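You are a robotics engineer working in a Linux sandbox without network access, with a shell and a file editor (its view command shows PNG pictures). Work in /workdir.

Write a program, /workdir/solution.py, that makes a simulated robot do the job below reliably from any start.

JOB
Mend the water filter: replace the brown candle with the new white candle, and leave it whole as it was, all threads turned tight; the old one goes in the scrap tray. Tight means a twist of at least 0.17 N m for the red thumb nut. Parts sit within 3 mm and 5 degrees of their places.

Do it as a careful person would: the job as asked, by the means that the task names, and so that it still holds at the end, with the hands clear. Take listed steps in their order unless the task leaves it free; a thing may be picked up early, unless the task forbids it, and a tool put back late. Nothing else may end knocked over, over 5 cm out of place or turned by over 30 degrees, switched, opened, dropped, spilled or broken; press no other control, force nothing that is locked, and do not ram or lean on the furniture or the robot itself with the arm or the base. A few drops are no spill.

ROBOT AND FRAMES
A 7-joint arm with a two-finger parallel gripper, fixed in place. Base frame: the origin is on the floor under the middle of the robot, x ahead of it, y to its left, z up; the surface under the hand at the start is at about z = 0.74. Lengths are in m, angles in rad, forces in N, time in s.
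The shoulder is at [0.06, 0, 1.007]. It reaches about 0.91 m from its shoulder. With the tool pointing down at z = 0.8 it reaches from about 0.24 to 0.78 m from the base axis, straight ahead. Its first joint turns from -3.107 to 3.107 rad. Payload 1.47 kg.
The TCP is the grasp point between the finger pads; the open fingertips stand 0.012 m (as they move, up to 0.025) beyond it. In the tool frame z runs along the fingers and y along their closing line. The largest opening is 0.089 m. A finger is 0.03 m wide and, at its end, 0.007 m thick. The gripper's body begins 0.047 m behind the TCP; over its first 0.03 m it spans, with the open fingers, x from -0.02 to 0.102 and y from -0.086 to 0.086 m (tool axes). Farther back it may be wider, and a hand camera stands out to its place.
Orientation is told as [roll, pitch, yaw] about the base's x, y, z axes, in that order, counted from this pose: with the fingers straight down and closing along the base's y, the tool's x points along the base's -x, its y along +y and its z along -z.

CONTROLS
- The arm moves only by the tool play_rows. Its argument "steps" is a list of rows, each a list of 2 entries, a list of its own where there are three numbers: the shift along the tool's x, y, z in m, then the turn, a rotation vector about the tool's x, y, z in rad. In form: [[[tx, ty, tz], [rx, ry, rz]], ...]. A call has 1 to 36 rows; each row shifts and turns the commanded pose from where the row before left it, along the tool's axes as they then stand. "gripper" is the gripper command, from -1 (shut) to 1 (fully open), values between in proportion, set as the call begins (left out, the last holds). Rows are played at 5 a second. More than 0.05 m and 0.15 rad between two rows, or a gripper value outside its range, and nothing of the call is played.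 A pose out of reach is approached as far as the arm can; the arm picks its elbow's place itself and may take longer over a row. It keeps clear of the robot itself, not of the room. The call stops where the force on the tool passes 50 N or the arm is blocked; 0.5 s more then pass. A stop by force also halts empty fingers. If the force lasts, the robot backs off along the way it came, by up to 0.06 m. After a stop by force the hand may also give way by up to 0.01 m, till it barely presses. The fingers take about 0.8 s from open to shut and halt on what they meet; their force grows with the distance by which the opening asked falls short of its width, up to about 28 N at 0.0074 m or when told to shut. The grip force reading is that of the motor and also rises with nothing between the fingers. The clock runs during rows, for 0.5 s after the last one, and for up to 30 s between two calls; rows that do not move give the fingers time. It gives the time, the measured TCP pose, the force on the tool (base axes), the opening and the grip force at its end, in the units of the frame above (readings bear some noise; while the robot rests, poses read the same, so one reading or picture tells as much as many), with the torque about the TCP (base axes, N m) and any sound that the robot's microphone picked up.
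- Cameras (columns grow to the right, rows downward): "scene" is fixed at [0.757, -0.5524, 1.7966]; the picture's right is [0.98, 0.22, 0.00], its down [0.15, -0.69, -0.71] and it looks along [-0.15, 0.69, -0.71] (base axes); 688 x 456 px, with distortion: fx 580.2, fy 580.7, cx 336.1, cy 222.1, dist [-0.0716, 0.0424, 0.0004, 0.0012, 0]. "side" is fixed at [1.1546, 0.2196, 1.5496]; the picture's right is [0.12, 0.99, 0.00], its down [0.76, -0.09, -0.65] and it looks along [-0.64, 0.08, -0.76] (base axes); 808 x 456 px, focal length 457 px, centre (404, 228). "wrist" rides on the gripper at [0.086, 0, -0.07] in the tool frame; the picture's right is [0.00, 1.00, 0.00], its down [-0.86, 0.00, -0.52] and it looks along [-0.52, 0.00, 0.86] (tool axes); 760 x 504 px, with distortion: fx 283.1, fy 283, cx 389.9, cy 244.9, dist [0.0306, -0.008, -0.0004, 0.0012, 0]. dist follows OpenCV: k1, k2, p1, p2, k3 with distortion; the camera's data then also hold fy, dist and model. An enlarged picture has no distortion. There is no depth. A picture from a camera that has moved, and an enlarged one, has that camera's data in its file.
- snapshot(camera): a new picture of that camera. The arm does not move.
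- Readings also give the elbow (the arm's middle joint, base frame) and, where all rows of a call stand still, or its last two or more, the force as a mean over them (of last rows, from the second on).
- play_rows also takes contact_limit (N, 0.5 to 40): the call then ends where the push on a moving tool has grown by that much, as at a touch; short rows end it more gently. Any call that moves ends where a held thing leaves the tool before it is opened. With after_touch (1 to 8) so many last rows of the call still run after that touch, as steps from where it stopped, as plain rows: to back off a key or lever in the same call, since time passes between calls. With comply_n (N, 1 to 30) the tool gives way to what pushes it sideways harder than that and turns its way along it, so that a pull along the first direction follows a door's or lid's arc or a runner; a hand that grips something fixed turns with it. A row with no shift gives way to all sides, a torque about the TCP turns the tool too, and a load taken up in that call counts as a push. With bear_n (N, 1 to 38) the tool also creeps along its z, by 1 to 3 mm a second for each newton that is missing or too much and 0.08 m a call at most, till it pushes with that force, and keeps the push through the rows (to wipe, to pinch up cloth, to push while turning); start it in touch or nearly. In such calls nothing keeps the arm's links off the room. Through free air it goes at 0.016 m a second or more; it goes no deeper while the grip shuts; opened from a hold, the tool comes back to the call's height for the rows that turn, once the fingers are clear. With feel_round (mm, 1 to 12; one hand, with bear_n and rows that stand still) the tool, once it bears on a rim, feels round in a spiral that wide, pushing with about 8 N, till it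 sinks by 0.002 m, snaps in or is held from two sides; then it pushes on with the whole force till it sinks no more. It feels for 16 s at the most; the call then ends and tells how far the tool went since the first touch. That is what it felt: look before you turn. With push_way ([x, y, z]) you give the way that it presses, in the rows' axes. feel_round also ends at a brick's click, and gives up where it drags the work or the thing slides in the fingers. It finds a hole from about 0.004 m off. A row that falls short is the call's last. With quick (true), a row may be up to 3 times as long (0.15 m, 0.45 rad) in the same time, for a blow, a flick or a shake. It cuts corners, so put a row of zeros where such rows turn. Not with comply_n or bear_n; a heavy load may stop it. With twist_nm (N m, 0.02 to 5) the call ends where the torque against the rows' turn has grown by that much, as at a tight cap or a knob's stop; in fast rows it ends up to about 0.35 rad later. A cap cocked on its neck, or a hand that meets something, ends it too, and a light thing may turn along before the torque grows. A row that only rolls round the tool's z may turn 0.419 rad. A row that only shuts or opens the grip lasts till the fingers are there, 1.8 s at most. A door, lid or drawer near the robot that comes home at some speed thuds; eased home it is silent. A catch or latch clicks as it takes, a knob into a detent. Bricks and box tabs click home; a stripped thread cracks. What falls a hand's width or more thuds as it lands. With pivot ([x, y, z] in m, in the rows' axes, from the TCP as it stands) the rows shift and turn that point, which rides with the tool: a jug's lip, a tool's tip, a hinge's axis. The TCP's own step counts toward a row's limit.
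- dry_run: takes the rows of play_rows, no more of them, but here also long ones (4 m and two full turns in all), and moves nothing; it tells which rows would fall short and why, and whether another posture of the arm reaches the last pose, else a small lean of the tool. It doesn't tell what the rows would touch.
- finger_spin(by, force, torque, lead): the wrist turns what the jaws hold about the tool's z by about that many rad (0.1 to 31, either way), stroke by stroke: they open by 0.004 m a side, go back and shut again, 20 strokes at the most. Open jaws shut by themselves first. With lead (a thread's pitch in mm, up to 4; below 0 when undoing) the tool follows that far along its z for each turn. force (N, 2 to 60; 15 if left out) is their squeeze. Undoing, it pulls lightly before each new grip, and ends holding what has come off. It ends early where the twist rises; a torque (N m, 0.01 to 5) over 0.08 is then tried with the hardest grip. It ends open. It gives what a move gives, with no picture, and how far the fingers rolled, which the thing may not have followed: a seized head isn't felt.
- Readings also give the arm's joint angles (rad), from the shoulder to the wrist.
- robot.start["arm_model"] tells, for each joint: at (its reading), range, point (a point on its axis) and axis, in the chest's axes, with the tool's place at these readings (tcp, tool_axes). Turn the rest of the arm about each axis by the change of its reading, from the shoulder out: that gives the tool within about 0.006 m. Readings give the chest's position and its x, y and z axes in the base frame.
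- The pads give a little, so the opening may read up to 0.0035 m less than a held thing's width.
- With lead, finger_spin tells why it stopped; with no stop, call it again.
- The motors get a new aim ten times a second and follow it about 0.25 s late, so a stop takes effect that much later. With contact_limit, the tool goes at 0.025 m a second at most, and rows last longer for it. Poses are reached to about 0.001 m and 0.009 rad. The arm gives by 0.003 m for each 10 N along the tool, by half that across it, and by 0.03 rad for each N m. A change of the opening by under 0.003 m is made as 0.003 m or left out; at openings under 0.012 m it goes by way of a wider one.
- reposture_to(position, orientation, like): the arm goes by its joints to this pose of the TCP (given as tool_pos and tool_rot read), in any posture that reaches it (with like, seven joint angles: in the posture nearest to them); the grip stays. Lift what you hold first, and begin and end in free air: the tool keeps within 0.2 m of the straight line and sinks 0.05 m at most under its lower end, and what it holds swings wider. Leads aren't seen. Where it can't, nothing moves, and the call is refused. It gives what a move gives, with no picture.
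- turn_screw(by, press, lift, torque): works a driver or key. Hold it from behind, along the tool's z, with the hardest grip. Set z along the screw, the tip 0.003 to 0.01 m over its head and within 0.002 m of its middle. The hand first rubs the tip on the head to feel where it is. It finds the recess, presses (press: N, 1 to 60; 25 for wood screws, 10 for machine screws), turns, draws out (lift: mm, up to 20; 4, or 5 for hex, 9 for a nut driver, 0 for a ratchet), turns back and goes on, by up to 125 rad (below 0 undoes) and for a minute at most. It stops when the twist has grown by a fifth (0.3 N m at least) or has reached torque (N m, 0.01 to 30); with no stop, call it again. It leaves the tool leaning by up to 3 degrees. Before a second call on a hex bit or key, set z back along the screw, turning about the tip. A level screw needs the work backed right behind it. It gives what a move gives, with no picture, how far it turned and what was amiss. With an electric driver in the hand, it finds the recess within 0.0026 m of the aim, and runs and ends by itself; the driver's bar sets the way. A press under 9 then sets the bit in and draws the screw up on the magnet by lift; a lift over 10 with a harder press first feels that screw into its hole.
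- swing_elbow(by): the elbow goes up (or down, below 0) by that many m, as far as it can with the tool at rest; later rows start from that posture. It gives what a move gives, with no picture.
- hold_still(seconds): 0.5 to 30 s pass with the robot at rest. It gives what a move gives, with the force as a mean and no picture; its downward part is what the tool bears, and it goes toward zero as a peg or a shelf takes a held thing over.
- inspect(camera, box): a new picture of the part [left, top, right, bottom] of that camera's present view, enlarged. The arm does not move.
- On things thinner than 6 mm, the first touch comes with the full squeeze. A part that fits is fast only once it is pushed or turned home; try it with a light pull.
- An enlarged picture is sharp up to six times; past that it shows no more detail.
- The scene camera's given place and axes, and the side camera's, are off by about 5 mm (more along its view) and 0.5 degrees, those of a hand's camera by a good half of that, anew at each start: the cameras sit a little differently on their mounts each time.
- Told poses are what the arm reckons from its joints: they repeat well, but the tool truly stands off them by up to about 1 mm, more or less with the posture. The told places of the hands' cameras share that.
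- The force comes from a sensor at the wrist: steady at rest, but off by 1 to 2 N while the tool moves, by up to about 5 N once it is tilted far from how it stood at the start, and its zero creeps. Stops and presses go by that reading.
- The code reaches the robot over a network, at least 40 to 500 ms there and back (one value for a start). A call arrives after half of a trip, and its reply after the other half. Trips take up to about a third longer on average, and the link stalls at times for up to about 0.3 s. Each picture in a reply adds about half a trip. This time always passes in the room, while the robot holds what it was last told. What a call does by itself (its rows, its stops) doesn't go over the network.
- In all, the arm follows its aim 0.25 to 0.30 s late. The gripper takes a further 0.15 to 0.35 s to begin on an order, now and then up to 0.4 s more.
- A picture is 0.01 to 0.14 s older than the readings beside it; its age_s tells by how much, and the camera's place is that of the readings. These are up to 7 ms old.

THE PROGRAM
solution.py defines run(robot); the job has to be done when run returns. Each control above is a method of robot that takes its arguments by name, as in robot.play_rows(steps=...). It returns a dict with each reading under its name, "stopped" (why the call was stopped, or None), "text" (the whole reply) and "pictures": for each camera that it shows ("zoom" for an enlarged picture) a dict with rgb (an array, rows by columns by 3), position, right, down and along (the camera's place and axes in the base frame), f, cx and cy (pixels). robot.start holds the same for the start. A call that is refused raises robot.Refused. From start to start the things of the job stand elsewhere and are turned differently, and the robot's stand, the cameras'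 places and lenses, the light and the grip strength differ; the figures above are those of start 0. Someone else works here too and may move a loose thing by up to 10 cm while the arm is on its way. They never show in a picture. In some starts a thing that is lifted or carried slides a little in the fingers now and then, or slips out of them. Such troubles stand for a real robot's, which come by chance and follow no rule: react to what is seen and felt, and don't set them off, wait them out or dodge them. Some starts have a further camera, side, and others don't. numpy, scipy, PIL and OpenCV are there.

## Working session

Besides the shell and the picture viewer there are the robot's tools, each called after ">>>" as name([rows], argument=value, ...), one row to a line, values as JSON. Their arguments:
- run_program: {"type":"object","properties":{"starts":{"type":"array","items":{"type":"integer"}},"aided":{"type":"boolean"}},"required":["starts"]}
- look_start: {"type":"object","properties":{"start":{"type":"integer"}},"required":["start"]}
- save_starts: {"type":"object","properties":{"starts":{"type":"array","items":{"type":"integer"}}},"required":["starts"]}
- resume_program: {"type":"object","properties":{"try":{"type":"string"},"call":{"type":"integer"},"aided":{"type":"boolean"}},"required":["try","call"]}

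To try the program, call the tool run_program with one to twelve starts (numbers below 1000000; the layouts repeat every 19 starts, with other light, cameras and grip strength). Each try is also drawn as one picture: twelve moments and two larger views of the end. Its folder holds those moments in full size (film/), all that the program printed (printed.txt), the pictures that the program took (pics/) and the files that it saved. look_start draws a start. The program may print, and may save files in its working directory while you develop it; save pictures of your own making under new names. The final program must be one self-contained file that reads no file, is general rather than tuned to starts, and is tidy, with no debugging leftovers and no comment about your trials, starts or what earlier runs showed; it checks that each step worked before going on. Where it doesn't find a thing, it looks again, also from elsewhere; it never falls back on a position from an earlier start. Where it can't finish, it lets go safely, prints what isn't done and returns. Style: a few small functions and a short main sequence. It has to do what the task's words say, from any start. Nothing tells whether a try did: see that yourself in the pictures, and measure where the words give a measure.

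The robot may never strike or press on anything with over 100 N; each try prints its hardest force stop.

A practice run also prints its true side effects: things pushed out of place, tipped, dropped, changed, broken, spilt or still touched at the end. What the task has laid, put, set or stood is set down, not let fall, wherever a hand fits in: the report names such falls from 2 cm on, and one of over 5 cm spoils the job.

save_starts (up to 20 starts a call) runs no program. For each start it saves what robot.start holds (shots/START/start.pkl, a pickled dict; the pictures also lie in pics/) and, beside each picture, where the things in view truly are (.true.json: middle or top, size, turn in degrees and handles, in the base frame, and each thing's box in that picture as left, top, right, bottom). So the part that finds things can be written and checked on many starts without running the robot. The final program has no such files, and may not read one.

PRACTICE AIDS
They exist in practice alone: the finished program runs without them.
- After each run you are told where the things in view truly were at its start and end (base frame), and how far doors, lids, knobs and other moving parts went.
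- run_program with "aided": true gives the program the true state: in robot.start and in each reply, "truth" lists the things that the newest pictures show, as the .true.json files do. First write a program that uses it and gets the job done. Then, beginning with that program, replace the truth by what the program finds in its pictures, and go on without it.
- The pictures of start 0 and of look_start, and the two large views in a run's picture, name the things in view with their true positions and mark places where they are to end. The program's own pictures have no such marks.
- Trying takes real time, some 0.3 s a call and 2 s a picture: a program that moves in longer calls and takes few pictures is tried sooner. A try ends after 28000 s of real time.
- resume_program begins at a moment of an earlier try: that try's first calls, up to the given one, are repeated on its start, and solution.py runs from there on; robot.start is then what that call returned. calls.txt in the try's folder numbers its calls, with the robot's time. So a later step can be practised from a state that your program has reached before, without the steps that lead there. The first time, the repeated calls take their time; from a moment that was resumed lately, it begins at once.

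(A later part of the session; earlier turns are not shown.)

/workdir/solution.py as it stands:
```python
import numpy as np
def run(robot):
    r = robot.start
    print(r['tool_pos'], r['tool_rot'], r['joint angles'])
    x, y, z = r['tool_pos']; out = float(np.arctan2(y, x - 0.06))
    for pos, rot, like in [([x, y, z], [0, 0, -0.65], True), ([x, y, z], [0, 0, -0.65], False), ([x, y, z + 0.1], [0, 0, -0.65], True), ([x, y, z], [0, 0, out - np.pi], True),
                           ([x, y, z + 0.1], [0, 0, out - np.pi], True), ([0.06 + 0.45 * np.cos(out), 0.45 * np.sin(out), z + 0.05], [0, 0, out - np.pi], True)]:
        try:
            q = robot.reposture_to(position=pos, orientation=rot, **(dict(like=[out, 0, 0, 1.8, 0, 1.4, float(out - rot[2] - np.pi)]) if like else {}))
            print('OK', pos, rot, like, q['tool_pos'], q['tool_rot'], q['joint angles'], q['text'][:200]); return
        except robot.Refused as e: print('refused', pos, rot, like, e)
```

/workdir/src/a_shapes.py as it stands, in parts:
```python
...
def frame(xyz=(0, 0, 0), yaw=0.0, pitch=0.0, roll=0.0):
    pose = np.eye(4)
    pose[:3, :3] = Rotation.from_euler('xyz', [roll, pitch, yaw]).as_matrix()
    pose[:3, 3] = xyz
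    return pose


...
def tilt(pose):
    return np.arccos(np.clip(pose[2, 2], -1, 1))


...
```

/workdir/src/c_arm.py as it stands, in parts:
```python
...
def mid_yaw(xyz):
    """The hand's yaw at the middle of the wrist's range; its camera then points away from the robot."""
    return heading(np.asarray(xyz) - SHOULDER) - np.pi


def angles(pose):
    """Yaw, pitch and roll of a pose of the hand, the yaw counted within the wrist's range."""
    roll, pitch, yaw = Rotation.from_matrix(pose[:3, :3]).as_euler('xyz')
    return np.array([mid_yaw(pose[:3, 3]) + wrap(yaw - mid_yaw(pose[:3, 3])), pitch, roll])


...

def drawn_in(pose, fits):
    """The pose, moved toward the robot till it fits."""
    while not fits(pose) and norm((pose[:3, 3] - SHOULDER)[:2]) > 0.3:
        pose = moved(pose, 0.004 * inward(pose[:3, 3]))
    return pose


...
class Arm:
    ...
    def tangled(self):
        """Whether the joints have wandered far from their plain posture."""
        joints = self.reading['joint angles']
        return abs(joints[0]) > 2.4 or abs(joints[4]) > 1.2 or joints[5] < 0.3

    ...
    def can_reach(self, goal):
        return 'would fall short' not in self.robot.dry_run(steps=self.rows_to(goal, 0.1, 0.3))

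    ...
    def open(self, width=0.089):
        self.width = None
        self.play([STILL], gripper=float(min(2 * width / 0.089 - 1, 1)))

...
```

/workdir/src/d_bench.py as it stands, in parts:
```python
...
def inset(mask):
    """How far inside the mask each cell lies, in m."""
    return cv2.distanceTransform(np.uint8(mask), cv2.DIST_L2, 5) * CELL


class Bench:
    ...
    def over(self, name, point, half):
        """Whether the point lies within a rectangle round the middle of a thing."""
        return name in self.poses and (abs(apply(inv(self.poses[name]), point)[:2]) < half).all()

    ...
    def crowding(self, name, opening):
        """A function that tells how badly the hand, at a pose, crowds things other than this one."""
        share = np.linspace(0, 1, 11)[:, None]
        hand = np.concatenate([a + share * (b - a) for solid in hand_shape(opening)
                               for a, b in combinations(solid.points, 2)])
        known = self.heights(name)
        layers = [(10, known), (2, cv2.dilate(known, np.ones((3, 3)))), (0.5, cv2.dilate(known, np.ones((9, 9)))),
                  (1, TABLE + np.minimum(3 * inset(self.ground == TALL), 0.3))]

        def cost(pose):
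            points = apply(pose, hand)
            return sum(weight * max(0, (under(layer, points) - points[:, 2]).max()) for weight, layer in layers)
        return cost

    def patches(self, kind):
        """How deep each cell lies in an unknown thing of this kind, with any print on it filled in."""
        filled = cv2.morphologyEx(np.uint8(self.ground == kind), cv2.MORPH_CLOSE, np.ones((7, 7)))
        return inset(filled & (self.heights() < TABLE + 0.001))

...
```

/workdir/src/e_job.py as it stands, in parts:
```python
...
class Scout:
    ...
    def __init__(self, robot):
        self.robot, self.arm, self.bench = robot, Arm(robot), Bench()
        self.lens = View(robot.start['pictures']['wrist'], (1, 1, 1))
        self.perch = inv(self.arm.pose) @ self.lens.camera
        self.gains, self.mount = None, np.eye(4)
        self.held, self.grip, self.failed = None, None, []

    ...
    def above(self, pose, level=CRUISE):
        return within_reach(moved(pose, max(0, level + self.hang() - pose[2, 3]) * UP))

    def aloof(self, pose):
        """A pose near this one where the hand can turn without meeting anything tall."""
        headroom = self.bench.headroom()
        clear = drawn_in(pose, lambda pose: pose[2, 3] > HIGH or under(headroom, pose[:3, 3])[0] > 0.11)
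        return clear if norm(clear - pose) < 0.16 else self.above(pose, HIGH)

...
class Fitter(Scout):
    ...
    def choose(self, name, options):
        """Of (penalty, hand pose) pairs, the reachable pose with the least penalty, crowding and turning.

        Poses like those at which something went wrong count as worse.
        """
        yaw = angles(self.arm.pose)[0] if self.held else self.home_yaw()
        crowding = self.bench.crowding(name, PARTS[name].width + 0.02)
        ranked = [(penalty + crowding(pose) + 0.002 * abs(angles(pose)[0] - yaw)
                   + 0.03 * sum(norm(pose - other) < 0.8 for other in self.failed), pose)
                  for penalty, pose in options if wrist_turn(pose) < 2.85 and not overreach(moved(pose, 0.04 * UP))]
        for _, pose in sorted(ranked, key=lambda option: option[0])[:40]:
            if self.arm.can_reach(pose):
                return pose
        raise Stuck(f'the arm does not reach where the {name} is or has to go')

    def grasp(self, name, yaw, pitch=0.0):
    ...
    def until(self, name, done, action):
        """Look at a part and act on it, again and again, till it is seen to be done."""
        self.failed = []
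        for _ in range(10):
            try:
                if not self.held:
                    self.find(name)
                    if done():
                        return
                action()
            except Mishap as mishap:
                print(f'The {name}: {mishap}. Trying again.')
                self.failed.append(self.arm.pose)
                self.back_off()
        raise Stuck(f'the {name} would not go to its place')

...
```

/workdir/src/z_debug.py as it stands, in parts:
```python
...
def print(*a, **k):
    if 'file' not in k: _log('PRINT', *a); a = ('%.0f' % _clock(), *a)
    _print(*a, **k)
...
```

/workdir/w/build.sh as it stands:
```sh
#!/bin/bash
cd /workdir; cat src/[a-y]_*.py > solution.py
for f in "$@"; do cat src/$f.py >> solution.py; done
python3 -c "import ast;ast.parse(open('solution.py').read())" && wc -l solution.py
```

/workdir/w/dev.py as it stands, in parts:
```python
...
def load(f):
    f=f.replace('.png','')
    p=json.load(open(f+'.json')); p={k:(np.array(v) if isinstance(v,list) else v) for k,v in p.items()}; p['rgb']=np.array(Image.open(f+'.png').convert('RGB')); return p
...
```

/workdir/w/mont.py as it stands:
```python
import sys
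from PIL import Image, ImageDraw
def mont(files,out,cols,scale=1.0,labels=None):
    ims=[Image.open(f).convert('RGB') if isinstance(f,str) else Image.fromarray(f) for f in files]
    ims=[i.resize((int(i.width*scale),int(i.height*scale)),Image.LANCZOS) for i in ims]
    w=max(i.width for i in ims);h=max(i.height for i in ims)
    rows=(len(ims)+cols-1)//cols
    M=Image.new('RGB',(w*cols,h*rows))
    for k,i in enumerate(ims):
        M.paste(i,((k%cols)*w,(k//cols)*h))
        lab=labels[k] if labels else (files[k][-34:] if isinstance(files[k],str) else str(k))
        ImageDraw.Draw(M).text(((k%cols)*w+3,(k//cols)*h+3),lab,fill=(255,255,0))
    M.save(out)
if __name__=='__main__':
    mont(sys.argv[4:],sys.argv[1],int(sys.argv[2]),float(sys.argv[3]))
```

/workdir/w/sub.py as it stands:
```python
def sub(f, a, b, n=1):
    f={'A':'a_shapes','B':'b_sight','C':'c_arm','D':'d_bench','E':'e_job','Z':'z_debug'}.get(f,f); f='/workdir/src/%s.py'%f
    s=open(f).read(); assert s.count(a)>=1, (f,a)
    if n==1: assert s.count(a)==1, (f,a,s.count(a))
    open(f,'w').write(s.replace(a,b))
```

>>> resume_program(try="020_start5", call=237)

```text
start 5: the program ran to its end; ended at 551 s after 6 calls; force stops 0; side effects: wf bowl is still touched; picture: runs/021_start5/film.png
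truly, at the start (base frame, m): filter base middle [0.529, 0.314, 0.814], turned -37.0 degrees; white candle middle [0.382, 0.466, 0.78], turned -55.0 degrees; filter housing middle [0.534, 0.32, 0.821], turned -37.0 degrees; red thumb nut middle [0.497, 0.347, 0.88], turned -37.0 degrees; red thumb nut middle [0.571, 0.292, 0.88], turned -37.0 degrees; brown candle middle [0.534, 0.32, 0.81], turned -37.0 degrees; scrap tray top [0.657, 0.215, 0.744], turned -45.0 degrees; milk powder sachet middle [0.474, 0.223, 0.748], turned -37.0 degrees; water filter leaflet middle [0.455, 0.659, 0.883], turned -44.0 degrees
truly, at the end (base frame, m): filter base middle [0.529, 0.314, 0.814], turned -37.0 degrees; white candle middle [0.382, 0.466, 0.78], turned -55.0 degrees; filter housing middle [0.348, 0.343, 1.167], turned -121.0 degrees; red thumb nut middle [0.331, 0.506, 0.747], turned 31.0 degrees; red thumb nut middle [0.255, 0.541, 0.747], turned 99.0 degrees; brown candle middle [0.534, 0.32, 0.81], turned -37.0 degrees; scrap tray top [0.657, 0.215, 0.744], turned -45.0 degrees
truly, parts that move: locking tongue turns from 0 (shut) to 60 (open) degrees: -6 at the start, -6 to -6 on the way, -6 at the end; locking tab turns from 0 (shut) to 90 (open) degrees: -0 at the start, -0 to -0 on the way, -0 at the end; cardboard box lid turns from 0 (shut) to 180 (open) degrees: 179.5 at the start, 179.5 to 179.5 on the way, 179.5 at the end; tuck flap turns from 0 (shut) to 90 (open) degrees: 3 at the start, 3 to 3 on the way, 3 at the end; lamp shade turns from -50 (shut) to 40 (open) degrees: 0 at the start, 0 to 0 on the way, 0 at the end; lamp gooseneck turns from -70 (shut) to 70 (open) degrees: -0 at the start, -0 to -0 on the way, -0 at the end
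[0.3356, 0.326, 1.1841] [0.004, 1.005, -2.171] [1.73, -0.586, -0.457, 2.054, 2.416, -0.705, -2.569]
refused [0.3356, 0.326, 1.1841] [0, 0, -0.65] True it found no way there; nothing moved
refused [0.3356, 0.326, 1.1841] [0, 0, -0.65] False it found no way there; nothing moved
refused [0.3356, 0.326, 1.2841] [0, 0, -0.65] True it found no way there; nothing moved
refused [0.3356, 0.326, 1.1841] [0, 0, -2.272613069050944] True it found no way there; nothing moved
refused [0.3356, 0.326, 1.2841] [0, 0, -2.272613069050944] True it found no way there; nothing moved
refused [np.float64(0.3505227650058037), np.float64(0.3436517467049783), 1.2341] [0, 0, -2.272613069050944] True it found no way there; nothing moved
```

```bash
cd /workdir; cat src/z_debug.py src/z_inject.py; ls runs | tail -30
```

```text
# ================= DEBUG
import time as _time, functools as _ft
from PIL import Image as _Image
_S = {'job': None, 'n': 0, 'depth': 0, 'truth': {}}
def _clock(): return _S['job'].arm.reading['clock'] if _S['job'] else 0
def _log(*a):
    with open('log.txt', 'a') as f: print('%6.1f' % _clock(), ' ' * _S['depth'], *a, file=f)
_print = print
def print(*a, **k):
    if 'file' not in k: _log('PRINT', *a); a = ('%.0f' % _clock(), *a)
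    _print(*a, **k)
def _p(pose): return None if pose is None else '(%.4f %.4f %.4f y%.2f t%.2f)' % (*pose[:3, 3], heading(pose[:3, 0]), tilt(pose))
def _draw(v, solids, pose, others=()):
    im = np.clip(v.rgb, 0, 255).astype(np.uint8).copy()
    for pts, n, goal, found in v.matches(solids, pose, others, 0.0015):
        for (u, w), f in zip(v.project(apply(pose, pts))[0], found):
            cv2.circle(im, (int(round(u)), int(round(w))), 1, (0, 255, 0) if f else (255, 0, 255), -1)
    return im
def _save(tag, views, solids, pose, others=()):
    _S['n'] += 1
    _Image.fromarray(np.hstack([_draw(v, solids, pose, others) for v in views])).save('d%03d_%s.jpg' % (_S['n'], tag.replace(' ', '_')), quality=80)
    return 'd%03d' % _S['n']
def _name(solids):
    return '+'.join(s.colour for s in solids[:2]) + ('+%d' % len(solids) if len(solids) > 3 else '')
_fit, _best = fit, best_fit
def fit(views, solids, pose, slack, others=(), axes=np.eye(4), mount_slack=(0,) * 6, reaches=FINE):
    r = _fit(views, solids, pose, slack, others, axes, mount_slack, reaches)
    if reaches is FINE:
        _log('fit', _name(solids), '%.2f' % r[0], _p(r[1]), 'd', ((r[1] - pose)[:3, 3] * 1000).round(1), _save(_name(solids), views[:2], solids, r[1], others),
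             *(['mount', (r[2][:3, 3] * 1000).round(1)] if mount_slack[0] else []))
    return r
def best_fit(views, solids, guesses, slack, others=(), axes=np.eye(4)):
    t = _time.process_time(); r = _best(views, solids, guesses, slack, others, axes)
    _log('best', _name(solids), len(guesses), '%.1fs %.2f' % (_time.process_time() - t, r[0]), _p(None if r[1] is None else inv(axes) @ r[1]), _save(_name(solids), views, solids, r[1], others) if r[1] is not None else '')
    return r
def _trace(cls, name):
    f = getattr(cls, name)
    def g(self, *a, **k):
        _log(name, *[x for x in a if isinstance(x, str)], _p(self.grip) if name in ('release', 'park', 'mount_part', 'scrap') else ''); _S['depth'] += 1
        try: return f(self, *a, **k)
        finally: _S['depth'] -= 1
    setattr(cls, name, g)
for _n in 'unwind survey search set_aside throw_out put_on screw run_down twist_home pick park scrap mount_part release back_off finish give_up'.split(): _trace(Fitter, _n)
_init = Fitter.__init__
class _Spy:
    def __init__(s, r): s._r = r
    def __getattr__(s, k):
        f = getattr(s._r, k)
        if k not in ('snapshot', 'inspect'): return f
        def g(**a):
            r = f(**a); _S['truth'] = r.get('truth') or []; return r
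        return g
def _i(self, robot): _init(self, _Spy(robot)); _S['job'] = self
def _true(name, pose):
    key = {'left nut': 'red thumb nut', 'right nut': 'red thumb nut', 'housing': 'filter housing', 'base': 'filter base', 'tray': 'scrap tray'}.get(name, name)
    c = apply(pose, (0, 0, corners(SHAPES[name])[:, 2].max() / 2))
    if name == 'base': c = apply(pose, (0, -0.0085, 0.074))
    T = sorted((t for t in _S['truth'] if t['name'] == key), key=lambda t: norm(np.array(t.get('centre', t.get('top'))) - c))
    if T: _log('   true', name, ((c - T[0].get('centre', T[0].get('top'))) * 1000).round(1), 'tilt', T[0].get('tilt'), round(np.degrees(tilt(pose))))
_put = Bench.put
def _pu(self, name, pose): _put(self, name, pose); _true(name, pose)
Bench.put = _pu
_cg = Fitter.check_grip
def _c(self): _cg(self); _true(self.held, self.arm.pose @ self.grip)
Fitter.check_grip = _c
Fitter.__init__ = _i
_play = Arm.play
def _pl(self, rows, **o):
    try: return _play(self, rows, **o)
    finally:
        r = self.reading
        if r['stopped'] or 'bear_n' in o or 'twist_nm' in o or abs(rows[0][1][2]) > 0.04 and self.width and not any(rows[0][0][:2]):
            if 'bear_n' in o: _log('  TEXT', ' '.join(l for l in r['text'].split('\n') if 'feel' in l or 'felt' in l or 'touch' in l)[:300])
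            _log('.', len(rows), *o.values(), r['tool_pos'], 'j7', r['joint angles'][-1], 'F', r['contact_force'], 'T', r['wrist_torque'][2], 'o', r['opening'], r['gripper_force'], (r['stopped'] or '')[:50])
Arm.play = _pl
# ---- state dumps
import pickle as _pk, zlib as _zl, sys as _sys, base64 as _b64
_S.update(calls=0, pics=0)
def _ga(s, k):
    f = getattr(s._r, k)
    if k in ('start', 'Refused'): return f
    def g(**a):
        _S['calls'] += 1
        r = f(**a)
        if k in ('snapshot', 'inspect'): _S['truth'] = r.get('truth') or []; _S['pics'] += 1
        return r
    return g
_Spy.__getattr__ = _ga
def _state(j):
    return dict(poses=dict(j.bench.poses), ground=_zl.compress(j.bench.ground.tobytes()), gains=j.gains, mount=j.mount, held=j.held, grip=j.grip,
                width=j.arm.width, perch=j.perch, reading={k: v for k, v in j.arm.reading.items() if k not in ('pictures', 'truth', 'arm_model')}, calls=_S['calls'])
def _dump(**rec):
    with open('recs.pkl', 'ab') as f: _pk.dump(rec, f)
_picture = Scout.picture
def _pic(self, *a, **k):
    st = _state(self); v = _picture(self, *a, **k)
    fr = _sys._getframe(1); chain = []
    while fr and len(chain) < 8: chain.append((fr.f_code.co_name, fr.f_locals.get('name') if isinstance(fr.f_locals.get('name'), str) else None)); fr = fr.f_back
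    _dump(kind='pic', pic=_S['pics'], chain=chain, state=st, truth=_S['truth'], n=_S['n'] + 1)
    return v
Scout.picture = _pic
def _mark(name):
    f = getattr(Fitter, name)
    def g(self, *a):
        _dump(kind='step', step=(name, *[getattr(x, '__name__', x) for x in a]), state=_state(self)); _log('CALL', _S['calls']); return f(self, *a)
    setattr(Fitter, name, g)
for _n in 'set_aside throw_out put_on screw finish'.split(): _mark(_n)
def _restore(j, st):
    j.bench.poses = dict(st['poses']); j.bench.ground = np.frombuffer(_zl.decompress(st['ground']), np.uint8).reshape(GRID.shape[:2]).copy()
    j.gains, j.mount, j.held, j.grip, j.arm.width = st['gains'], st['mount'], st['held'], st['grip'], st['width']

_done = set(); _rng = np.random.default_rng()
def _drop(f, tag, pitch, lift):
    if tag in _done: return
    _done.add(tag); name = f.held
    def release():
        f.arm.go(moved(f.arm.pose, lift * UP)); f.arm.width = None; _play(f.arm, [STILL] * 3, gripper=0.8)
        f.arm.go(backed(f.arm.pose, 0.06)); f.arm.go(f.above(f.arm.pose)); _play(f.arm, [STILL], gripper=-1)
    f.release = release
    try: f.set_down(f.bench.free_spots(name, 0.08), [pitch])
    finally: del f.release
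    f.robot.snapshot(camera='scene')
    _log('INJECT', tag, [(t['name'], t.get('centre'), t.get('tilt')) for t in _S['truth'] if name.split()[-1] in t['name']])
    raise Mishap('injected drop ' + tag)
_cg2 = Fitter.check_grip
def _c2(self):
    _cg2(self); who = _sys._getframe(1).f_code.co_name
    if self.held == 'left nut' and who == 'park': _drop(self, 'nut side', 1.05, 0.001)
    if self.held == 'right nut' and who == 'park': _drop(self, 'nut flip', 1.05, _rng.uniform(0.012, 0.02))
    if self.held == 'housing' and who == 'park': _drop(self, 'housing topple', _rng.choice([0.7, -0.5]), 0.002)
Fitter.check_grip = _c2
_pk2 = Fitter.pick
def _p2(self, name):
    _pk2(self, name)
    if name == 'white candle': _drop(self, 'white topple', 0.7, 0.002)
Fitter.pick = _p2
_po = Fitter.put_on
def _sc(self, name):
    if name in NUTS: raise Stuck('test ends')
    _po(self, name)
Fitter.put_on = _sc
_pr2 = print
def print(*a, **k): _pr2(*[x[:110] if isinstance(x, str) else x for x in a], **k)
015_start106
015_start107
016_start104
017_start0
017_start1
017_start2
017_start3
017_start4
017_start5
017_start8
017_start9
018_start0
018_start2
018_start3
018_start5
018_start8
018_start9
019_start0
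019_start2
019_start3
019_start5
019_start8
019_start9
020_start12
020_start15
020_start3
020_start5
020_start8
020_start9
021_start5
```

```bash
cd /workdir; w/build.sh; cp solution.py w/solution_clean_a.py; sed -n 225,250p runs/020_start5/calls.txt | cut -c1-220; grep -n "" runs/020_start5/log.txt | sed -n '/housing topple/,$p' | head -60 | cut -c1-220
```

```text
1201 solution.py
225 522.0 s play_rows
226 527.3 s play_rows
227 527.8 s inspect
228 529.3 s play_rows
229 530.6 s play_rows
230 531.9 s play_rows
231 534.9 s play_rows
232 536.3 s play_rows
233 537.6 s play_rows
234 539.0 s play_rows
235 541.1 s play_rows
236 545.7 s play_rows
237 547.9 s play_rows
238 550.5 s play_rows
239 551.6 s play_rows
240 552.7 s play_rows
241 553.2 s snapshot
242 553.9 s inspect
243 554.7 s dry_run
244 555.1 s dry_run
245 555.5 s dry_run
246 555.9 s dry_run
247 556.4 s dry_run
248 556.8 s dry_run
249 557.2 s dry_run
250 557.6 s dry_run
90: 492.8    INJECT housing topple [('filter housing', [0.355, 0.353, 0.783], 71)]
91: 492.8   PRINT The housing: injected drop housing topple. Trying again.
92: 492.8   back_off 
93: 497.1   search housing 
94: 502.6    best blue+glass 12 0.1s 0.86 (0.3800 0.3942 0.7670 y-2.17 t1.24) d030
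95: 515.0    best blue+glass 41 0.6s 0.64 (0.3827 0.3919 0.7658 y-2.11 t1.23) d031
96: 515.0    best blue+glass 38 0.6s 0.62 (0.3818 0.3931 0.7664 y-2.17 t1.24) d032
97: 515.0    best blue+glass 3 0.0s 0.00 (0.5337 0.3199 0.7700 y-0.64 t0.00) d033
98: 515.0       true housing [-0.6 -0.2  0.7] tilt 71 71
99: 515.0   pick housing 
100: 527.3    fit blue+glass 0.86 (0.3826 0.3939 0.7675 y-2.18 t1.24) d [0.8 0.8 0.5] d034
101: 527.3       true housing [0.1 0.7 1.1] tilt 71 71
102: 545.7   park (-0.0170 -0.0000 -0.0873 y-0.00 t0.24)
103: 547.9    unwind 
104: 552.7    best blue+glass 9 0.1s 0.85 (-0.0163 0.0001 -0.0868 y-0.00 t0.24) d035
105: 552.7       true housing [-0.1  0.5  0.4] tilt 39 39
106: 552.7  PRINT Stopped: the arm does not reach where the housing is or has to go. Not done: take off the housing, put the bro
107: 552.7  give_up 
108: 552.7   back_off 
109: 572.7   park (-0.0163 0.0001 -0.0868 y-0.00 t0.24)
110: 573.9    unwind 
111: 577.8    best blue+glass 9 0.1s 0.85 (-0.0160 0.0003 -0.0863 y-0.00 t0.24) d036
112: 577.8       true housing [-0.   0.5  0.9] tilt 38 39
113: 611.6   . 80 4 [0.3159, 0.3742, 0.8294] j7 -1.785 F [0.3, 0.3, 0.4] T 0.02 o 0.0562 28.0 stopped in row 33: the force on the tool changed b
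114: 611.6   release (-0.0160 0.0003 -0.0863 y-0.00 t0.24)
115: 615.0   back_off 
```

```bash
cd /workdir; python3 - <<'E'
import pickle, numpy as np
s=pickle.load(open('shots/0/start.pkl','rb'))
m=s['arm_model']
print(m if not isinstance(m,dict) else '\n'.join('%s %s'%kv for kv in m.items()))
E
cat w/dev.py | head -60; cat w/recs.py
```

```text
at [0.95225, -0.29322, 0.00122, 2.00469, -0.00017, 1.4296, -2.1876]
range [[-3.05433, 3.05433], [-2.02458, 2.05949], [-3.05433, 3.05433], [-0.05236, 3.15905], [-3.05433, 3.05433], [-1.65806, 3.10669], [-3.05433, 3.05433]]
point [[0.06, 0.0, 0.0], [0.06, 0.0, 0.0], [0.0109, -0.069, 0.2805], [0.04, -0.028, 0.2957], [0.2426, 0.2574, 0.3244], [0.2426, 0.2574, 0.3244], [0.2866, 0.3194, 0.2274]]
axis [[0.0, 0.0, 1.0], [-0.8147, 0.5798, 0.0], [-0.1676, -0.2355, 0.9573], [-0.8154, 0.5789, -0.0003], [0.5732, 0.8073, -0.1402], [-0.8154, 0.5789, -0.0005], [0.0007, 0.0001, -1.0]]
slides [False, False, False, False, False, False, False]
tcp [0.2867, 0.3194, 0.0776]
tool_axes [[-1.0, 0.0005, -0.0007], [0.0005, 1.0, 0.0001], [0.0007, 0.0001, -1.0]]
import sys, json, glob, numpy as np, cv2, time
from PIL import Image
sys.path.insert(0,'/workdir/w')
from mont import mont
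for _f in sorted(glob.glob('/workdir/src/[a-y]_*.py')): exec(compile(open(_f).read(),_f,'exec'))
def load(f):
    f=f.replace('.png','')
    p=json.load(open(f+'.json')); p={k:(np.array(v) if isinstance(v,list) else v) for k,v in p.items()}; p['rgb']=np.array(Image.open(f+'.png').convert('RGB')); return p
def autogain(p):
    a=p['rgb'].reshape(-1,3).astype(float)+1
    m=(a.min(1)>100)&(a.max(1)/a.min(1)<1.4); l=np.log(a[m,0]/a[m,2]); t=np.percentile(l,25); k=abs(l-t)<0.03
    c=np.median(a[m][k],0); return c[1]/c
CAM=np.eye(4); CAM[:3,:3]=np.array([[0,1,0],[-0.8565,0,-0.5161],[-0.5161,0,0.8565]]).T; CAM[:3,3]=[0.086,0,-0.07]
def toolof(v): return v.camera@inv(CAM)
def truth(s):
    T={}
    for c in ('wrist','side','scene'):
        try: L=json.load(open(f'/workdir/shots/{s}/pics/000_{c}.true.json'))['things']
        except Exception: continue
        for t in L: T[t['name']]=t
    return T
def draw(v,items,up=1,others=()):
    im=np.clip(v.rgb,0,255).astype(np.uint8).copy()
    if up!=1: im=cv2.resize(im,None,fx=up,fy=up,interpolation=cv2.INTER_CUBIC)
    for s,pose in list(items)+v.hand:
        pts,n=v.outline(s,pose,120); P=apply(pose,pts)
        seen=v.sight(P,[(a,b) for a,b in list(items)+list(others) if not (a is s and b is pose)])[0] if (s,id(pose)) not in [(a,id(b)) for a,b in v.hand] else np.ones(len(P),bool)
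        for (u,w),k in zip((v.project(P)[0]+0.5)*up-0.5,seen):
            if k and 0<=u<im.shape[1]-1 and 0<=w<im.shape[0]-1: im[int(round(w)),int(round(u))]=(0,255,0) if s.colour in v.maps else (255,0,255); im[int(round(w)),int(round(u))+1 if u<im.shape[1]-2 else 0]=(0,255,0) if s.colour in v.maps else (255,0,255)
    return im
def maps_img(v):
    m=v.maps; col={'red':(255,0,0),'brown':(170,90,0),'brass':(255,255,0),'blue':(0,80,255),'white':(255,255,255),'black':(0,120,0),'table':(90,90,90)}
    return np.clip(sum(m[k][...,None]*np.array(c) for k,c in col.items()),0,255).astype(np.uint8)
def pics(r,kind): return sorted(glob.glob(f'/workdir/runs/{r}/pics/*_{kind}.png'))
exec(open('/workdir/w/recs.py').read())
import zlib
def bench_of(st):
    b=Bench(); b.poses=dict(st['poses']); b.ground=np.frombuffer(zlib.decompress(st['ground']),np.uint8).reshape(GRID.shape[:2]).copy(); return b
def ground_img(b,extra=None):
    im=np.array([(0,0,0),(170,170,170),(200,150,60),(40,60,140)],np.uint8)[b.ground]
    im[b.heights()>TABLE+0.001]=(220,40,40)
    if extra is not None: im[extra]=(0,200,0)
    return np.ascontiguousarray(im.transpose(1,0,2)[::-1,::-1])
def picfiles(r): return sorted((f for f in glob.glob(f'/workdir/runs/{r}/pics/*.png') if not f.split('/')[-1].startswith('000')),key=lambda f:int(f.split('/')[-1].split('_')[0]))
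def view_of(r,rec,load_held=True):
    st=rec['state']; p=load(picfiles(r)[rec['pic']-1]); hand=frame(st['reading']['tool_pos'],*st['reading']['tool_rot'][::-1])
    ahead=[(s,hand) for s in hand_shape(st['reading']['opening'])[:3]]
    if st['held'] and load_held: ahead+=[(s,hand@st['grip']) for s in SHAPES[st['held']]]
    return View(p,st['gains'] if st['gains'] is not None else grey_gains(p['rgb']),st['mount'],ahead)
import pickle
def recs(r):
    f=open(f'/workdir/runs/{r}/recs.pkl','rb'); R=[]
    while True:
        try: R.append(pickle.load(f))
        except EOFError: return R
```

```bash
cd /workdir; cp -r src src_bak3; python3 - <<'E'
exec(open('w/sub.py').read())
sub('C','''def drawn_in(pose, fits):''','''def strain(pose):
    """How nearly the hand points straight away from the robot, where the wrist would flip over."""
    lean = frame(yaw=-mid_yaw(pose[:3, 3]))[:2, :3] @ pose[:3, 2]
    return max(0.0, lean[0] - abs(lean[1]) - 0.3)


def drawn_in(pose, fits):''')
sub('C','''        """Whether the joints have wandered far from their plain posture."""
        joints = self.reading['joint angles']
        return abs(joints[0]) > 2.4 or abs(joints[4]) > 1.2 or joints[5] < 0.3''','''        """Whether the joints have wandered far from their plain posture for an upright hand."""
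        joints = self.reading['joint angles']
        return tilt(self.pose) < 0.1 and (abs(joints[0]) > 2.4 or abs(joints[4]) > 1.2 or joints[5] < 0.2)''')
sub('E','''        """A pose near this one where the hand can turn without meeting anything tall."""
        headroom = self.bench.headroom()
''','''        """An upright pose near this one where the hand can turn without meeting anything tall."""
        headroom, pose = self.bench.headroom(), self.above(frame(pose[:3, 3], angles(pose)[0]))
''')
sub('D','''(1, TABLE + np.minimum(3 * inset(self.ground == TALL), 0.3))]''','''(1.5, TABLE + np.minimum(3 * self.patches(TALL), 0.3))]''')
sub('E','''        Poses like those at which something went wrong count as worse.
        """
''','''        Poses like those that were already tried in this step count as worse.
        """
        def tries(pose):
            return sum(norm(pose - other) < 0.8 and norm((pose - other)[:, 3]) < 0.06 for other in self.tried)
''')
sub('E','''        ranked = [(penalty + crowding(pose) + 0.002 * abs(angles(pose)[0] - yaw)
                   + 0.03 * sum(norm(pose - other) < 0.8 for other in self.failed), pose)
''','''        ranked = [(penalty + crowding(pose) + 0.2 * strain(pose) + 0.03 * tries(pose)
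                   + 0.002 * abs(angles(pose)[0] - yaw), pose)
''')
sub('E','''            if self.arm.can_reach(pose):
                return pose
''','''            if self.arm.can_reach(pose):
                self.tried.append(pose)
                return pose
''')
sub('E','self.held, self.grip, self.failed = None, None, []','self.held, self.grip, self.tried = None, None, []')
sub('E','''        self.failed = []
''','''        self.tried = []
''')
sub('E','''                self.failed.append(self.arm.pose)
''','')
E
grep -n "failed" src/*.py; cat w/stats.py | head -40; cat w/moves.py
```

```text
import numpy as np, json, cv2, pickle, sys
from PIL import Image
sys.path.insert(0,'w')
from lib0 import project
def load(f):
    p=json.load(open(f+'.json')); p={k:(np.array(v) if isinstance(v,list) else v) for k,v in p.items()}; p['rgb']=np.array(Image.open(f+'.png').convert('RGB')); return p
def at(p,P,r=1):
    u,v=np.round(project(p,np.array(P,float))[0]).astype(int)
    if not(2<u<p['rgb'].shape[1]-2 and 2<v<p['rgb'].shape[0]-2): return None
    return np.median(p['rgb'][v-r:v+r+1,u-r:u+r+1].reshape(-1,3),0).astype(int).tolist()
if __name__=='__main__':
  for s in range(19):
    T={t['name']:t for t in json.load(open(f'shots/{s}/pics/000_scene.true.json'))['things']}
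    try: T={**{t['name']:t for t in json.load(open(f'shots/{s}/pics/000_side.true.json'))['things']},**T}
    except Exception: pass
    try: T={**{t['name']:t for t in json.load(open(f'shots/{s}/pics/000_wrist.true.json'))['things']},**T}
    except Exception: pass
    h=T['filter housing']; c=np.array(h['centre']); y=np.radians(h['yaw']); R=np.array([[np.cos(y),np.sin(y)],[-np.sin(y),np.cos(y)]])
    rel=lambda t:(R@(np.array(t.get('centre',t.get('top')))[:2]-c[:2])).round(3).tolist() if t else None
    rr=lambda t:round(float(np.linalg.norm(np.array(t.get('centre',t.get('top')))[:2]-[0.06,0])),2) if t else None
    p=load(f'shots/{s}/pics/000_scene'); w=T.get('white candle')
    st=pickle.load(open(f'shots/{s}/start.pkl','rb'))
    print(s,c[:2].tolist(),h['yaw'],'r',rr(h),'white',rel(w),rr(w),'tray',rel(T.get('scrap tray')),rr(T.get('scrap tray')),'bar',at(p,[c[0],c[1],0.873]),'tab',at(p,[*(c[:2]+R.T@[0.11,0.1]),0.74]),'wh',at(p,w['centre']) if w else None, 'start',st['tool_pos'])
  for s in (1,5,14,9):
    import glob
    out=[]
    for f in sorted(glob.glob(f'runs/008_start{s}/pics/*_[wz]*.png'))[1:16]:
        a=np.array(Image.open(f).convert('RGB')).reshape(-1,3).astype(float)+1
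        m=(a.min(1)>100)&(a.max(1)/a.min(1)<1.4); l=np.log(a[m,0]/a[m,2]); t=np.percentile(l,25); k=abs(l-t)<0.03
        out.append((round(t,3),int(np.median(a[m][k,1]))))
    print(s,[(float(a),b) for a,b in out])
import sys; exec(open('/workdir/w/recs.py').read())
import numpy as np
for r in sys.argv[1:]:
    last={}
    for rec in recs(r):
        if rec['kind']!='pic': continue
        for t in rec['truth']:
            if t['name'] in ('water filter leaflet','filter base','scrap tray') and 'centre' in t:
                c=np.array(t['centre']); k=t['name']; now=rec['state']['reading']['clock']
                if k in last and np.linalg.norm(c-last[k][0])>0.003: print(r,k,last[k][1],'->',now,last[k][0],c)
                last[k]=(c,now)
```

```bash
cd /workdir; w/build.sh z_debug z_inject
```

```text
1354 solution.py
```

>>> run_program(starts=[3,5,8,9,12,15], aided=true)

```text
start 3: the program ran to its end; ended at 1054 s after 579 calls; force stops 0; side effects: lamp head was changed; picture: runs/022_start3/film.png
truly, at the start (base frame, m): filter base middle [0.575, 0.161, 0.814], turned -45.0 degrees; white candle middle [0.469, 0.345, 0.78], turned -18.0 degrees; filter housing middle [0.581, 0.167, 0.821], turned -45.0 degrees; red thumb nut middle [0.549, 0.199, 0.88], turned -45.0 degrees; red thumb nut middle [0.613, 0.134, 0.88], turned -45.0 degrees; brown candle middle [0.581, 0.167, 0.81], turned -45.0 degrees; scrap tray top [0.742, 0.034, 0.744], turned -44.0 degrees; milk powder sachet middle [0.507, 0.08, 0.748], turned -46.0 degrees
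truly, at the end (base frame, m): filter base middle [0.576, 0.161, 0.814], turned -45.0 degrees; white candle middle [0.581, 0.167, 0.81], turned -2.0 degrees; filter housing middle [0.581, 0.168, 0.822], turned 135.0 degrees; red thumb nut middle [0.347, 0.274, 0.747], turned 85.0 degrees; red thumb nut middle [0.412, 0.143, 0.747], turned -109.0 degrees; brown candle middle [0.743, 0.034, 0.784], turned -45.0 degrees; scrap tray top [0.742, 0.034, 0.744], turned -44.0 degrees; milk powder sachet middle [0.507, 0.08, 0.748], turned -46.0 degrees; scrap tray middle [0.742, 0.034, 0.751], turned -44.0 degrees; water filter leaflet middle [0.517, 0.479, 0.883], turned -47.0 degrees; locking tab middle [0.834, 0.46, 1.001], turned to -0.0 degrees (shut 0.0, open 90.0); tall cardboard box middle [0.894, 0.398, 0.885], turned -45.0 degrees; locking tongue middle [0.826, 0.469, 1.017], turned to -6.0 degrees (shut 0.0, open 60.0); crank cap middle [0.951, 0.173, 0.747], turned 37.0 degrees; peanut bag middle [0.911, 0.417, 0.902], turned -45.0 degrees; cardboard box lid middle [0.99, 0.294, 1.029], turned to 179.5 degrees (shut 0.0, open 180.0)
truly, parts that move: locking tongue turns from 0 (shut) to 60 (open) degrees: -6 at the start, -6 to -6 on the way, -6 at the end; locking tab turns from 0 (shut) to 90 (open) degrees: -0 at the start, -0 to -0 on the way, -0 at the end; cardboard box lid turns from 0 (shut) to 180 (open) degrees: 179.5 at the start, 179.5 to 179.5 on the way, 179.5 at the end; tuck flap turns from 0 (shut) to 90 (open) degrees: 3 at the start, 3 to 3 on the way, 3 at the end; lamp shade turns from -50 (shut) to 40 (open) degrees: 0 at the start, 0 to 40 on the way, 40 at the end; lamp gooseneck turns from -70 (shut) to 70 (open) degrees: -0 at the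 start, -0 to 6.5 on the way, 6.5 at the end
192 The left nut: injected drop nut side. Trying again.
346 The right nut: injected drop nut flip. Trying again.
395 The right nut: the fingers did not close on it. Trying again.
584 The housing: injected drop housing topple. Trying again.
887 The white candle: injected drop white topple. Trying again.
1051 Stopped: test ends. Not done: put on the left nut, put on the right nut, run down the left nut, run down the r

start 5: the program ran to its end; ended at 1574 s after 702 calls; force stops 0; side effects: none; picture: runs/022_start5/film.png
truly, at the start (base frame, m): filter base middle [0.529, 0.314, 0.814], turned -37.0 degrees; white candle middle [0.382, 0.466, 0.78], turned -55.0 degrees; filter housing middle [0.534, 0.32, 0.821], turned -37.0 degrees; red thumb nut middle [0.497, 0.347, 0.88], turned -37.0 degrees; red thumb nut middle [0.571, 0.292, 0.88], turned -37.0 degrees; brown candle middle [0.534, 0.32, 0.81], turned -37.0 degrees; scrap tray top [0.657, 0.215, 0.744], turned -45.0 degrees; milk powder sachet middle [0.474, 0.223, 0.748], turned -37.0 degrees; water filter leaflet middle [0.455, 0.659, 0.883], turned -44.0 degrees
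truly, at the end (base frame, m): filter base middle [0.529, 0.314, 0.814], turned -37.0 degrees; white candle middle [0.534, 0.319, 0.81], turned 82.0 degrees; filter housing middle [0.534, 0.319, 0.822], turned 143.0 degrees; red thumb nut middle [0.295, 0.565, 0.747], turned -176.0 degrees; red thumb nut middle [0.459, 0.447, 0.747], turned -133.0 degrees; brown candle middle [0.657, 0.215, 0.784], turned -7.0 degrees; scrap tray top [0.657, 0.215, 0.744], turned -45.0 degrees; milk powder sachet middle [0.474, 0.223, 0.748], turned -37.0 degrees; scrap tray middle [0.657, 0.215, 0.751], turned -45.0 degrees; can of kidney beans middle [0.796, 0.529, 0.908], turned 65.0 degrees; water filter leaflet middle [0.455, 0.659, 0.883], turned -44.0 degrees; locking tab middle [0.799, 0.637, 1.001], turned to -0.0 degrees (shut 0.0, open 90.0); tall cardboard box middle [0.858, 0.575, 0.885], turned -45.0 degrees; locking tongue middle [0.79, 0.646, 1.017], turned to -6.0 degrees (shut 0.0, open 60.0); crank cap middle [0.916, 0.35, 0.747], turned 38.0 degrees; peanut bag middle [0.876, 0.594, 0.902], turned -45.0 degrees
truly, parts that move: locking tongue turns from 0 (shut) to 60 (open) degrees: -6 at the start, -6 to -6 on the way, -6 at the end; locking tab turns from 0 (shut) to 90 (open) degrees: -0 at the start, -0 to -0 on the way, -0 at the end; cardboard box lid turns from 0 (shut) to 180 (open) degrees: 179.5 at the start, 179.5 to 179.5 on the way, 179.5 at the end; tuck flap turns from 0 (shut) to 90 (open) degrees: 3 at the start, 3 to 3 on the way, 3 at the end; lamp shade turns from -50 (shut) to 40 (open) degrees: 0 at the start, 0 to 0 on the way, 0 at the end; lamp gooseneck turns from -70 (shut) to 70 (open) degrees: -0 at the start, -0 to -0 on the way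, -0 at the end; lamp neck turns from -35 (shut) to 30 (open) degrees: 0.2 at the start, 0.2 to 0.2 on the way, 0.2 at the end; lamp button slides from 0 (shut) to 3 (open) mm: -0 at the start, -0 to -0 on the way, -0 at the end
236 The left nut: injected drop nut side. Trying again.
489 The right nut: injected drop nut flip. Trying again.
577 The right nut: it met something above the place where it was to stand. Trying again.
672 The housing: injected drop housing topple. Trying again.
863 The housing: it is no longer where it was. Trying again.
988 The housing: it is no longer where it was. Trying again.
1012 The housing: it is no longer where it was. Trying again.
1045 The housing: it is no longer where it was. Trying again.
1120 The housing: the fingers did not close on it. Trying again.
1339 The white candle: injected drop white topple. Trying again.
1570 Stopped: test ends. Not done: put on the left nut, put on the right nut, run down the left nut, run down the r

start 8: the program ran to its end; ended at 1002 s after 532 calls; force stops 0; side effects: none; picture: runs/022_start8/film.png
truly, at the start (base frame, m): filter base middle [0.562, 0.274, 0.814], turned -39.0 degrees; white candle middle [0.464, 0.39, 0.78], turned -21.0 degrees; filter housing middle [0.567, 0.28, 0.821], turned -39.0 degrees; red thumb nut middle [0.531, 0.309, 0.88], turned -39.0 degrees; red thumb nut middle [0.602, 0.251, 0.88], turned -39.0 degrees; brown candle middle [0.567, 0.28, 0.81], turned -39.0 degrees; scrap tray top [0.692, 0.13, 0.744], turned -42.0 degrees; lamp shade middle [0.362, 0.807, 0.979], turned to 0.0 degrees (shut -50.0, open 40.0); lamp gooseneck middle [0.3, 0.841, 0.967], turned to -0.0 degrees (shut -70.0, open 70.0); lamp neck middle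 [0.252, 0.871, 0.913], turned to 0.2 degrees (shut -35.0, open 30.0)
truly, at the end (base frame, m): filter base middle [0.562, 0.274, 0.814], turned -39.0 degrees; white candle middle [0.462, 0.304, 0.758], turned 159.0 degrees; filter housing middle [0.38, 0.444, 0.791], turned -92.0 degrees; red thumb nut middle [0.367, 0.323, 0.747], turned 152.0 degrees; red thumb nut middle [0.316, 0.529, 0.747], turned 6.0 degrees; brown candle middle [0.692, 0.13, 0.784], turned -38.0 degrees; scrap tray top [0.692, 0.13, 0.744], turned -42.0 degrees; milk powder sachet middle [0.503, 0.186, 0.748], turned -39.0 degrees; water filter leaflet middle [0.553, 0.56, 0.883], turned -44.0 degrees; scrap tray middle [0.692, 0.13, 0.751], turned -42.0 degrees; can of kidney beans middle [0.867, 0.459, 0.908], turned 65.0 degrees
truly, parts that move: lamp shade turns from -50 (shut) to 40 (open) degrees: 0 at the start, 0 to 0 on the way, 0 at the end; lamp gooseneck turns from -70 (shut) to 70 (open) degrees: -0 at the start, -0 to -0 on the way, -0 at the end; lamp neck turns from -35 (shut) to 30 (open) degrees: 0.2 at the start, 0.2 to 0.2 on the way, 0.2 at the end; locking tongue turns from 0 (shut) to 60 (open) degrees: -6 at the start, -6 to -6 on the way, -6 at the end; locking tab turns from 0 (shut) to 90 (open) degrees: -0 at the start, -0 to -0 on the way, -0 at the end; cardboard box lid turns from 0 (shut) to 180 (open) degrees: 179.5 at the start, 179.5 to 179.5 on the way, 179.5 at the end; lamp button slides from 0 (shut) to 3 (open) mm: -0 at the start, -0 to -0 on the way, -0 at the end; tuck flap turns from 0 (shut) to 90 (open) degrees: 3 at the start, 3 to 3 on the way, 3 at the end
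178 The left nut: it slipped in the fingers. Trying again.
252 The left nut: the arm fell short. Trying again.
268 The left nut: the arm fell short. Trying again.
514 The right nut: injected drop nut flip. Trying again.
589 The housing: injected drop housing topple. Trying again.
722 The white candle: it slipped in the fingers. Trying again.
766 The white candle: the fingers met something on their way. Trying again.
800 The white candle: the fingers met something on their way. Trying again.
828 The white candle: the fingers met something on their way. Trying again.
856 The white candle: the fingers met something on their way. Trying again.
884 The white candle: the fingers met something on their way. Trying again.
912 The white candle: the fingers met something on their way. Trying again.
940 The white candle: the fingers met something on their way. Trying again.
968 The white candle: the fingers met something on their way. Trying again.
995 The white candle: the fingers met something on their way. Trying again.
1000 Stopped: the white candle would not go to its place. Not done: put on the white candle, put on the housing, pu

start 9: the program ran to its end; ended at 905 s after 441 calls; force stops 0; side effects: none; picture: runs/022_start9/film.png
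truly, at the start (base frame, m): filter base middle [0.538, 0.328, 0.814], turned -43.0 degrees; white candle middle [0.436, 0.442, 0.78], turned -49.0 degrees; filter housing middle [0.543, 0.333, 0.821], turned -43.0 degrees; red thumb nut middle [0.509, 0.365, 0.88], turned -43.0 degrees; red thumb nut middle [0.577, 0.302, 0.88], turned -43.0 degrees; brown candle middle [0.543, 0.333, 0.81], turned -43.0 degrees; scrap tray top [0.625, 0.178, 0.744], turned -56.0 degrees; milk powder sachet middle [0.473, 0.243, 0.748], turned -43.0 degrees; scrap tray middle [0.625, 0.178, 0.751], turned -56.0 degrees
truly, at the end (base frame, m): filter base middle [0.54, 0.307, 0.814], turned -32.0 degrees; white candle middle [0.544, 0.314, 0.81], turned 172.0 degrees; filter housing middle [0.544, 0.314, 0.821], turned -32.0 degrees; red thumb nut middle [0.374, 0.361, 0.747], turned -64.0 degrees; red thumb nut middle [0.312, 0.579, 0.747], turned 78.0 degrees; brown candle middle [0.625, 0.177, 0.784], turned -42.0 degrees; scrap tray top [0.625, 0.178, 0.744], turned -56.0 degrees; milk powder sachet middle [0.467, 0.234, 0.748], turned -48.0 degrees; scrap tray middle [0.625, 0.178, 0.751], turned -56.0 degrees; water filter leaflet middle [0.49, 0.641, 0.883], turned -39.0 degrees; can of kidney beans middle [0.831, 0.494, 0.908], turned 65.0 degrees; locking tab middle [0.834, 0.602, 1.001], turned to -0.0 degrees (shut 0.0, open 90.0); locking tongue middle [0.826, 0.611, 1.017], turned to -6.0 degrees (shut 0.0, open 60.0); tall cardboard box middle [0.894, 0.54, 0.885], turned -45.0 degrees
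truly, parts that move: locking tongue turns from 0 (shut) to 60 (open) degrees: -6 at the start, -6 to -6 on the way, -6 at the end; locking tab turns from 0 (shut) to 90 (open) degrees: -0 at the start, -0 to -0 on the way, -0 at the end; lamp shade turns from -50 (shut) to 40 (open) degrees: 0 at the start, 0 to 0 on the way, 0 at the end; lamp gooseneck turns from -70 (shut) to 70 (open) degrees: -0 at the start, -0 to -0 on the way, -0 at the end; lamp neck turns from -35 (shut) to 30 (open) degrees: 0.2 at the start, 0.2 to 0.2 on the way, 0.2 at the end; cardboard box lid turns from 0 (shut) to 180 (open) degrees: 179.5 at the start, 179.5 to 179.5 on the way, 179.5 at the end
223 The left nut: injected drop nut side. Trying again.
398 The right nut: injected drop nut flip. Trying again.
479 The housing: injected drop housing topple. Trying again.
654 The white candle: injected drop white topple. Trying again.
733 The white candle: the hand met something on its way down. Trying again.
755 The white candle: the hand met something on its way down. Trying again.
902 Stopped: test ends. Not done: put on the left nut, put on the right nut, run down the left nut, run down the r

start 12: the program ran to its end; ended at 1091 s after 499 calls; force stops 0; side effects: none; picture: runs/022_start12/film.png
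truly, at the start (base frame, m): filter base middle [0.565, 0.181, 0.814], turned -12.0 degrees; white candle middle [0.488, 0.309, 0.78], turned -21.0 degrees; filter housing middle [0.567, 0.189, 0.821], turned -12.0 degrees; red thumb nut middle [0.522, 0.199, 0.88], turned -12.0 degrees; red thumb nut middle [0.612, 0.179, 0.88], turned -12.0 degrees; brown candle middle [0.567, 0.189, 0.81], turned -12.0 degrees; scrap tray top [0.782, 0.084, 0.744], turned -33.0 degrees; water filter leaflet middle [0.558, 0.513, 0.883], turned -42.0 degrees
truly, at the end (base frame, m): filter base middle [0.565, 0.181, 0.814], turned -12.0 degrees; white candle middle [0.567, 0.189, 0.81], turned -44.0 degrees; filter housing middle [0.566, 0.189, 0.822], turned -12.0 degrees; red thumb nut middle [0.663, 0.037, 0.747], turned 104.0 degrees; red thumb nut middle [0.424, 0.403, 0.747], turned 9.0 degrees; brown candle middle [0.769, 0.083, 0.784], turned -5.0 degrees; scrap tray top [0.782, 0.084, 0.744], turned -33.0 degrees; milk powder sachet middle [0.553, 0.076, 0.748], turned -12.0 degrees; scrap tray middle [0.782, 0.084, 0.751], turned -33.0 degrees; water filter leaflet middle [0.558, 0.514, 0.883], turned -42.0 degrees; locking tab middle [0.87, 0.496, 1.001], turned to -0.0 degrees (shut 0.0, open 90.0); locking tongue middle [0.861, 0.505, 1.017], turned to -6.0 degrees (shut 0.0, open 60.0); tall cardboard box middle [0.929, 0.434, 0.885], turned -45.0 degrees
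truly, parts that move: locking tongue turns from 0 (shut) to 60 (open) degrees: -6 at the start, -6 to -6 on the way, -6 at the end; locking tab turns from 0 (shut) to 90 (open) degrees: -0 at the start, -0 to -0 on the way, -0 at the end; cardboard box lid turns from 0 (shut) to 180 (open) degrees: 179.5 at the start, 179.5 to 179.5 on the way, 179.5 at the end; tuck flap turns from 0 (shut) to 90 (open) degrees: 3 at the start, 3 to 3 on the way, 3 at the end; lamp shade turns from -50 (shut) to 40 (open) degrees: 0 at the start, 0 to 0 on the way, 0 at the end; lamp gooseneck turns from -70 (shut) to 70 (open) degrees: -0 at the start, -0 to -0 on the way, -0 at the end; lamp neck turns from -35 (shut) to 30 (open) degrees: 0.2 at the start, 0.2 to 0.2 on the way, 0.2 at the end
217 The left nut: injected drop nut side. Trying again.
406 The right nut: injected drop nut flip. Trying again.
495 The housing: injected drop housing topple. Trying again.
693 The white candle: injected drop white topple. Trying again.
850 The white candle: it slipped in the fingers. Trying again.
941 The white candle: the arm fell short. Trying again.
1086 Stopped: test ends. Not done: put on the left nut, put on the right nut, run down the left nut, run down the r

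start 15: the program ran to its end; ended at 944 s after 499 calls; force stops 0; side effects: none; picture: runs/022_start15/film.png
truly, at the start (base frame, m): filter base middle [0.528, 0.283, 0.814], turned -70.0 degrees; white candle middle [0.404, 0.42, 0.78], turned -17.0 degrees; filter housing middle [0.535, 0.286, 0.821], turned -70.0 degrees; red thumb nut middle [0.519, 0.329, 0.88], turned -70.0 degrees; red thumb nut middle [0.551, 0.242, 0.88], turned -70.0 degrees; brown candle middle [0.535, 0.286, 0.81], turned -70.0 degrees; scrap tray top [0.651, 0.133, 0.744], turned -55.0 degrees; water filter leaflet middle [0.508, 0.589, 0.883], turned -47.0 degrees; lamp shade middle [0.292, 0.807, 0.979], turned to 0.0 degrees (shut -50.0, open 40.0); milk powder sachet middle [0.432, 0.237, 0.748], turned -70.0 degrees
truly, at the end (base frame, m): filter base middle [0.528, 0.283, 0.814], turned -70.0 degrees; white candle middle [0.535, 0.286, 0.81], turned -27.0 degrees; filter housing middle [0.535, 0.286, 0.821], turned 110.0 degrees; red thumb nut middle [0.272, 0.418, 0.747], turned 91.0 degrees; red thumb nut middle [0.317, 0.53, 0.747], turned 131.0 degrees; brown candle middle [0.651, 0.134, 0.784], turned -70.0 degrees; scrap tray top [0.651, 0.133, 0.744], turned -55.0 degrees; milk powder sachet middle [0.432, 0.237, 0.748], turned -70.0 degrees; scrap tray middle [0.651, 0.133, 0.751], turned -55.0 degrees; water filter leaflet middle [0.508, 0.589, 0.883], turned -47.0 degrees; locking tab middle [0.799, 0.567, 1.001], turned to -0.0 degrees (shut 0.0, open 90.0); locking tongue middle [0.79, 0.575, 1.017], turned to -6.0 degrees (shut 0.0, open 60.0); tall cardboard box middle [0.858, 0.505, 0.885], turned -45.0 degrees; peanut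 bag middle [0.876, 0.523, 0.902], turned -45.0 degrees; crank cap middle [0.916, 0.28, 0.747], turned 38.0 degrees; cardboard box lid middle [0.955, 0.4, 1.029], turned to 179.5 degrees (shut 0.0, open 180.0)
truly, parts that move: lamp shade turns from -50 (shut) to 40 (open) degrees: 0 at the start, 0 to 0 on the way, 0 at the end; locking tongue turns from 0 (shut) to 60 (open) degrees: -6 at the start, -6 to -6 on the way, -6 at the end; locking tab turns from 0 (shut) to 90 (open) degrees: -0 at the start, -0 to -0 on the way, -0 at the end; cardboard box lid turns from 0 (shut) to 180 (open) degrees: 179.5 at the start, 179.5 to 179.5 on the way, 179.5 at the end; tuck flap turns from 0 (shut) to 90 (open) degrees: 3 at the start, 3 to 3 on the way, 3 at the end; lamp gooseneck turns from -70 (shut) to 70 (open) degrees: -0 at the start, -0 to -0 on the way, -0 at the end; lamp neck turns from -35 (shut) to 30 (open) degrees: 0.2 at the start, 0.2 to 0.2 on the way, 0.2 at the end; lamp button slides from 0 (shut) to 3 (open) mm: -0 at the start, -0 to -0 on the way, -0 at the end
200 The left nut: injected drop nut side. Trying again.
360 The right nut: injected drop nut flip. Trying again.
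435 The right nut: it met something above the place where it was to stand. Trying again.
522 The housing: injected drop housing topple. Trying again.
759 The white candle: injected drop white topple. Trying again.
941 Stopped: test ends. Not done: put on the left nut, put on the right nut, run down the left nut, run down the r
```

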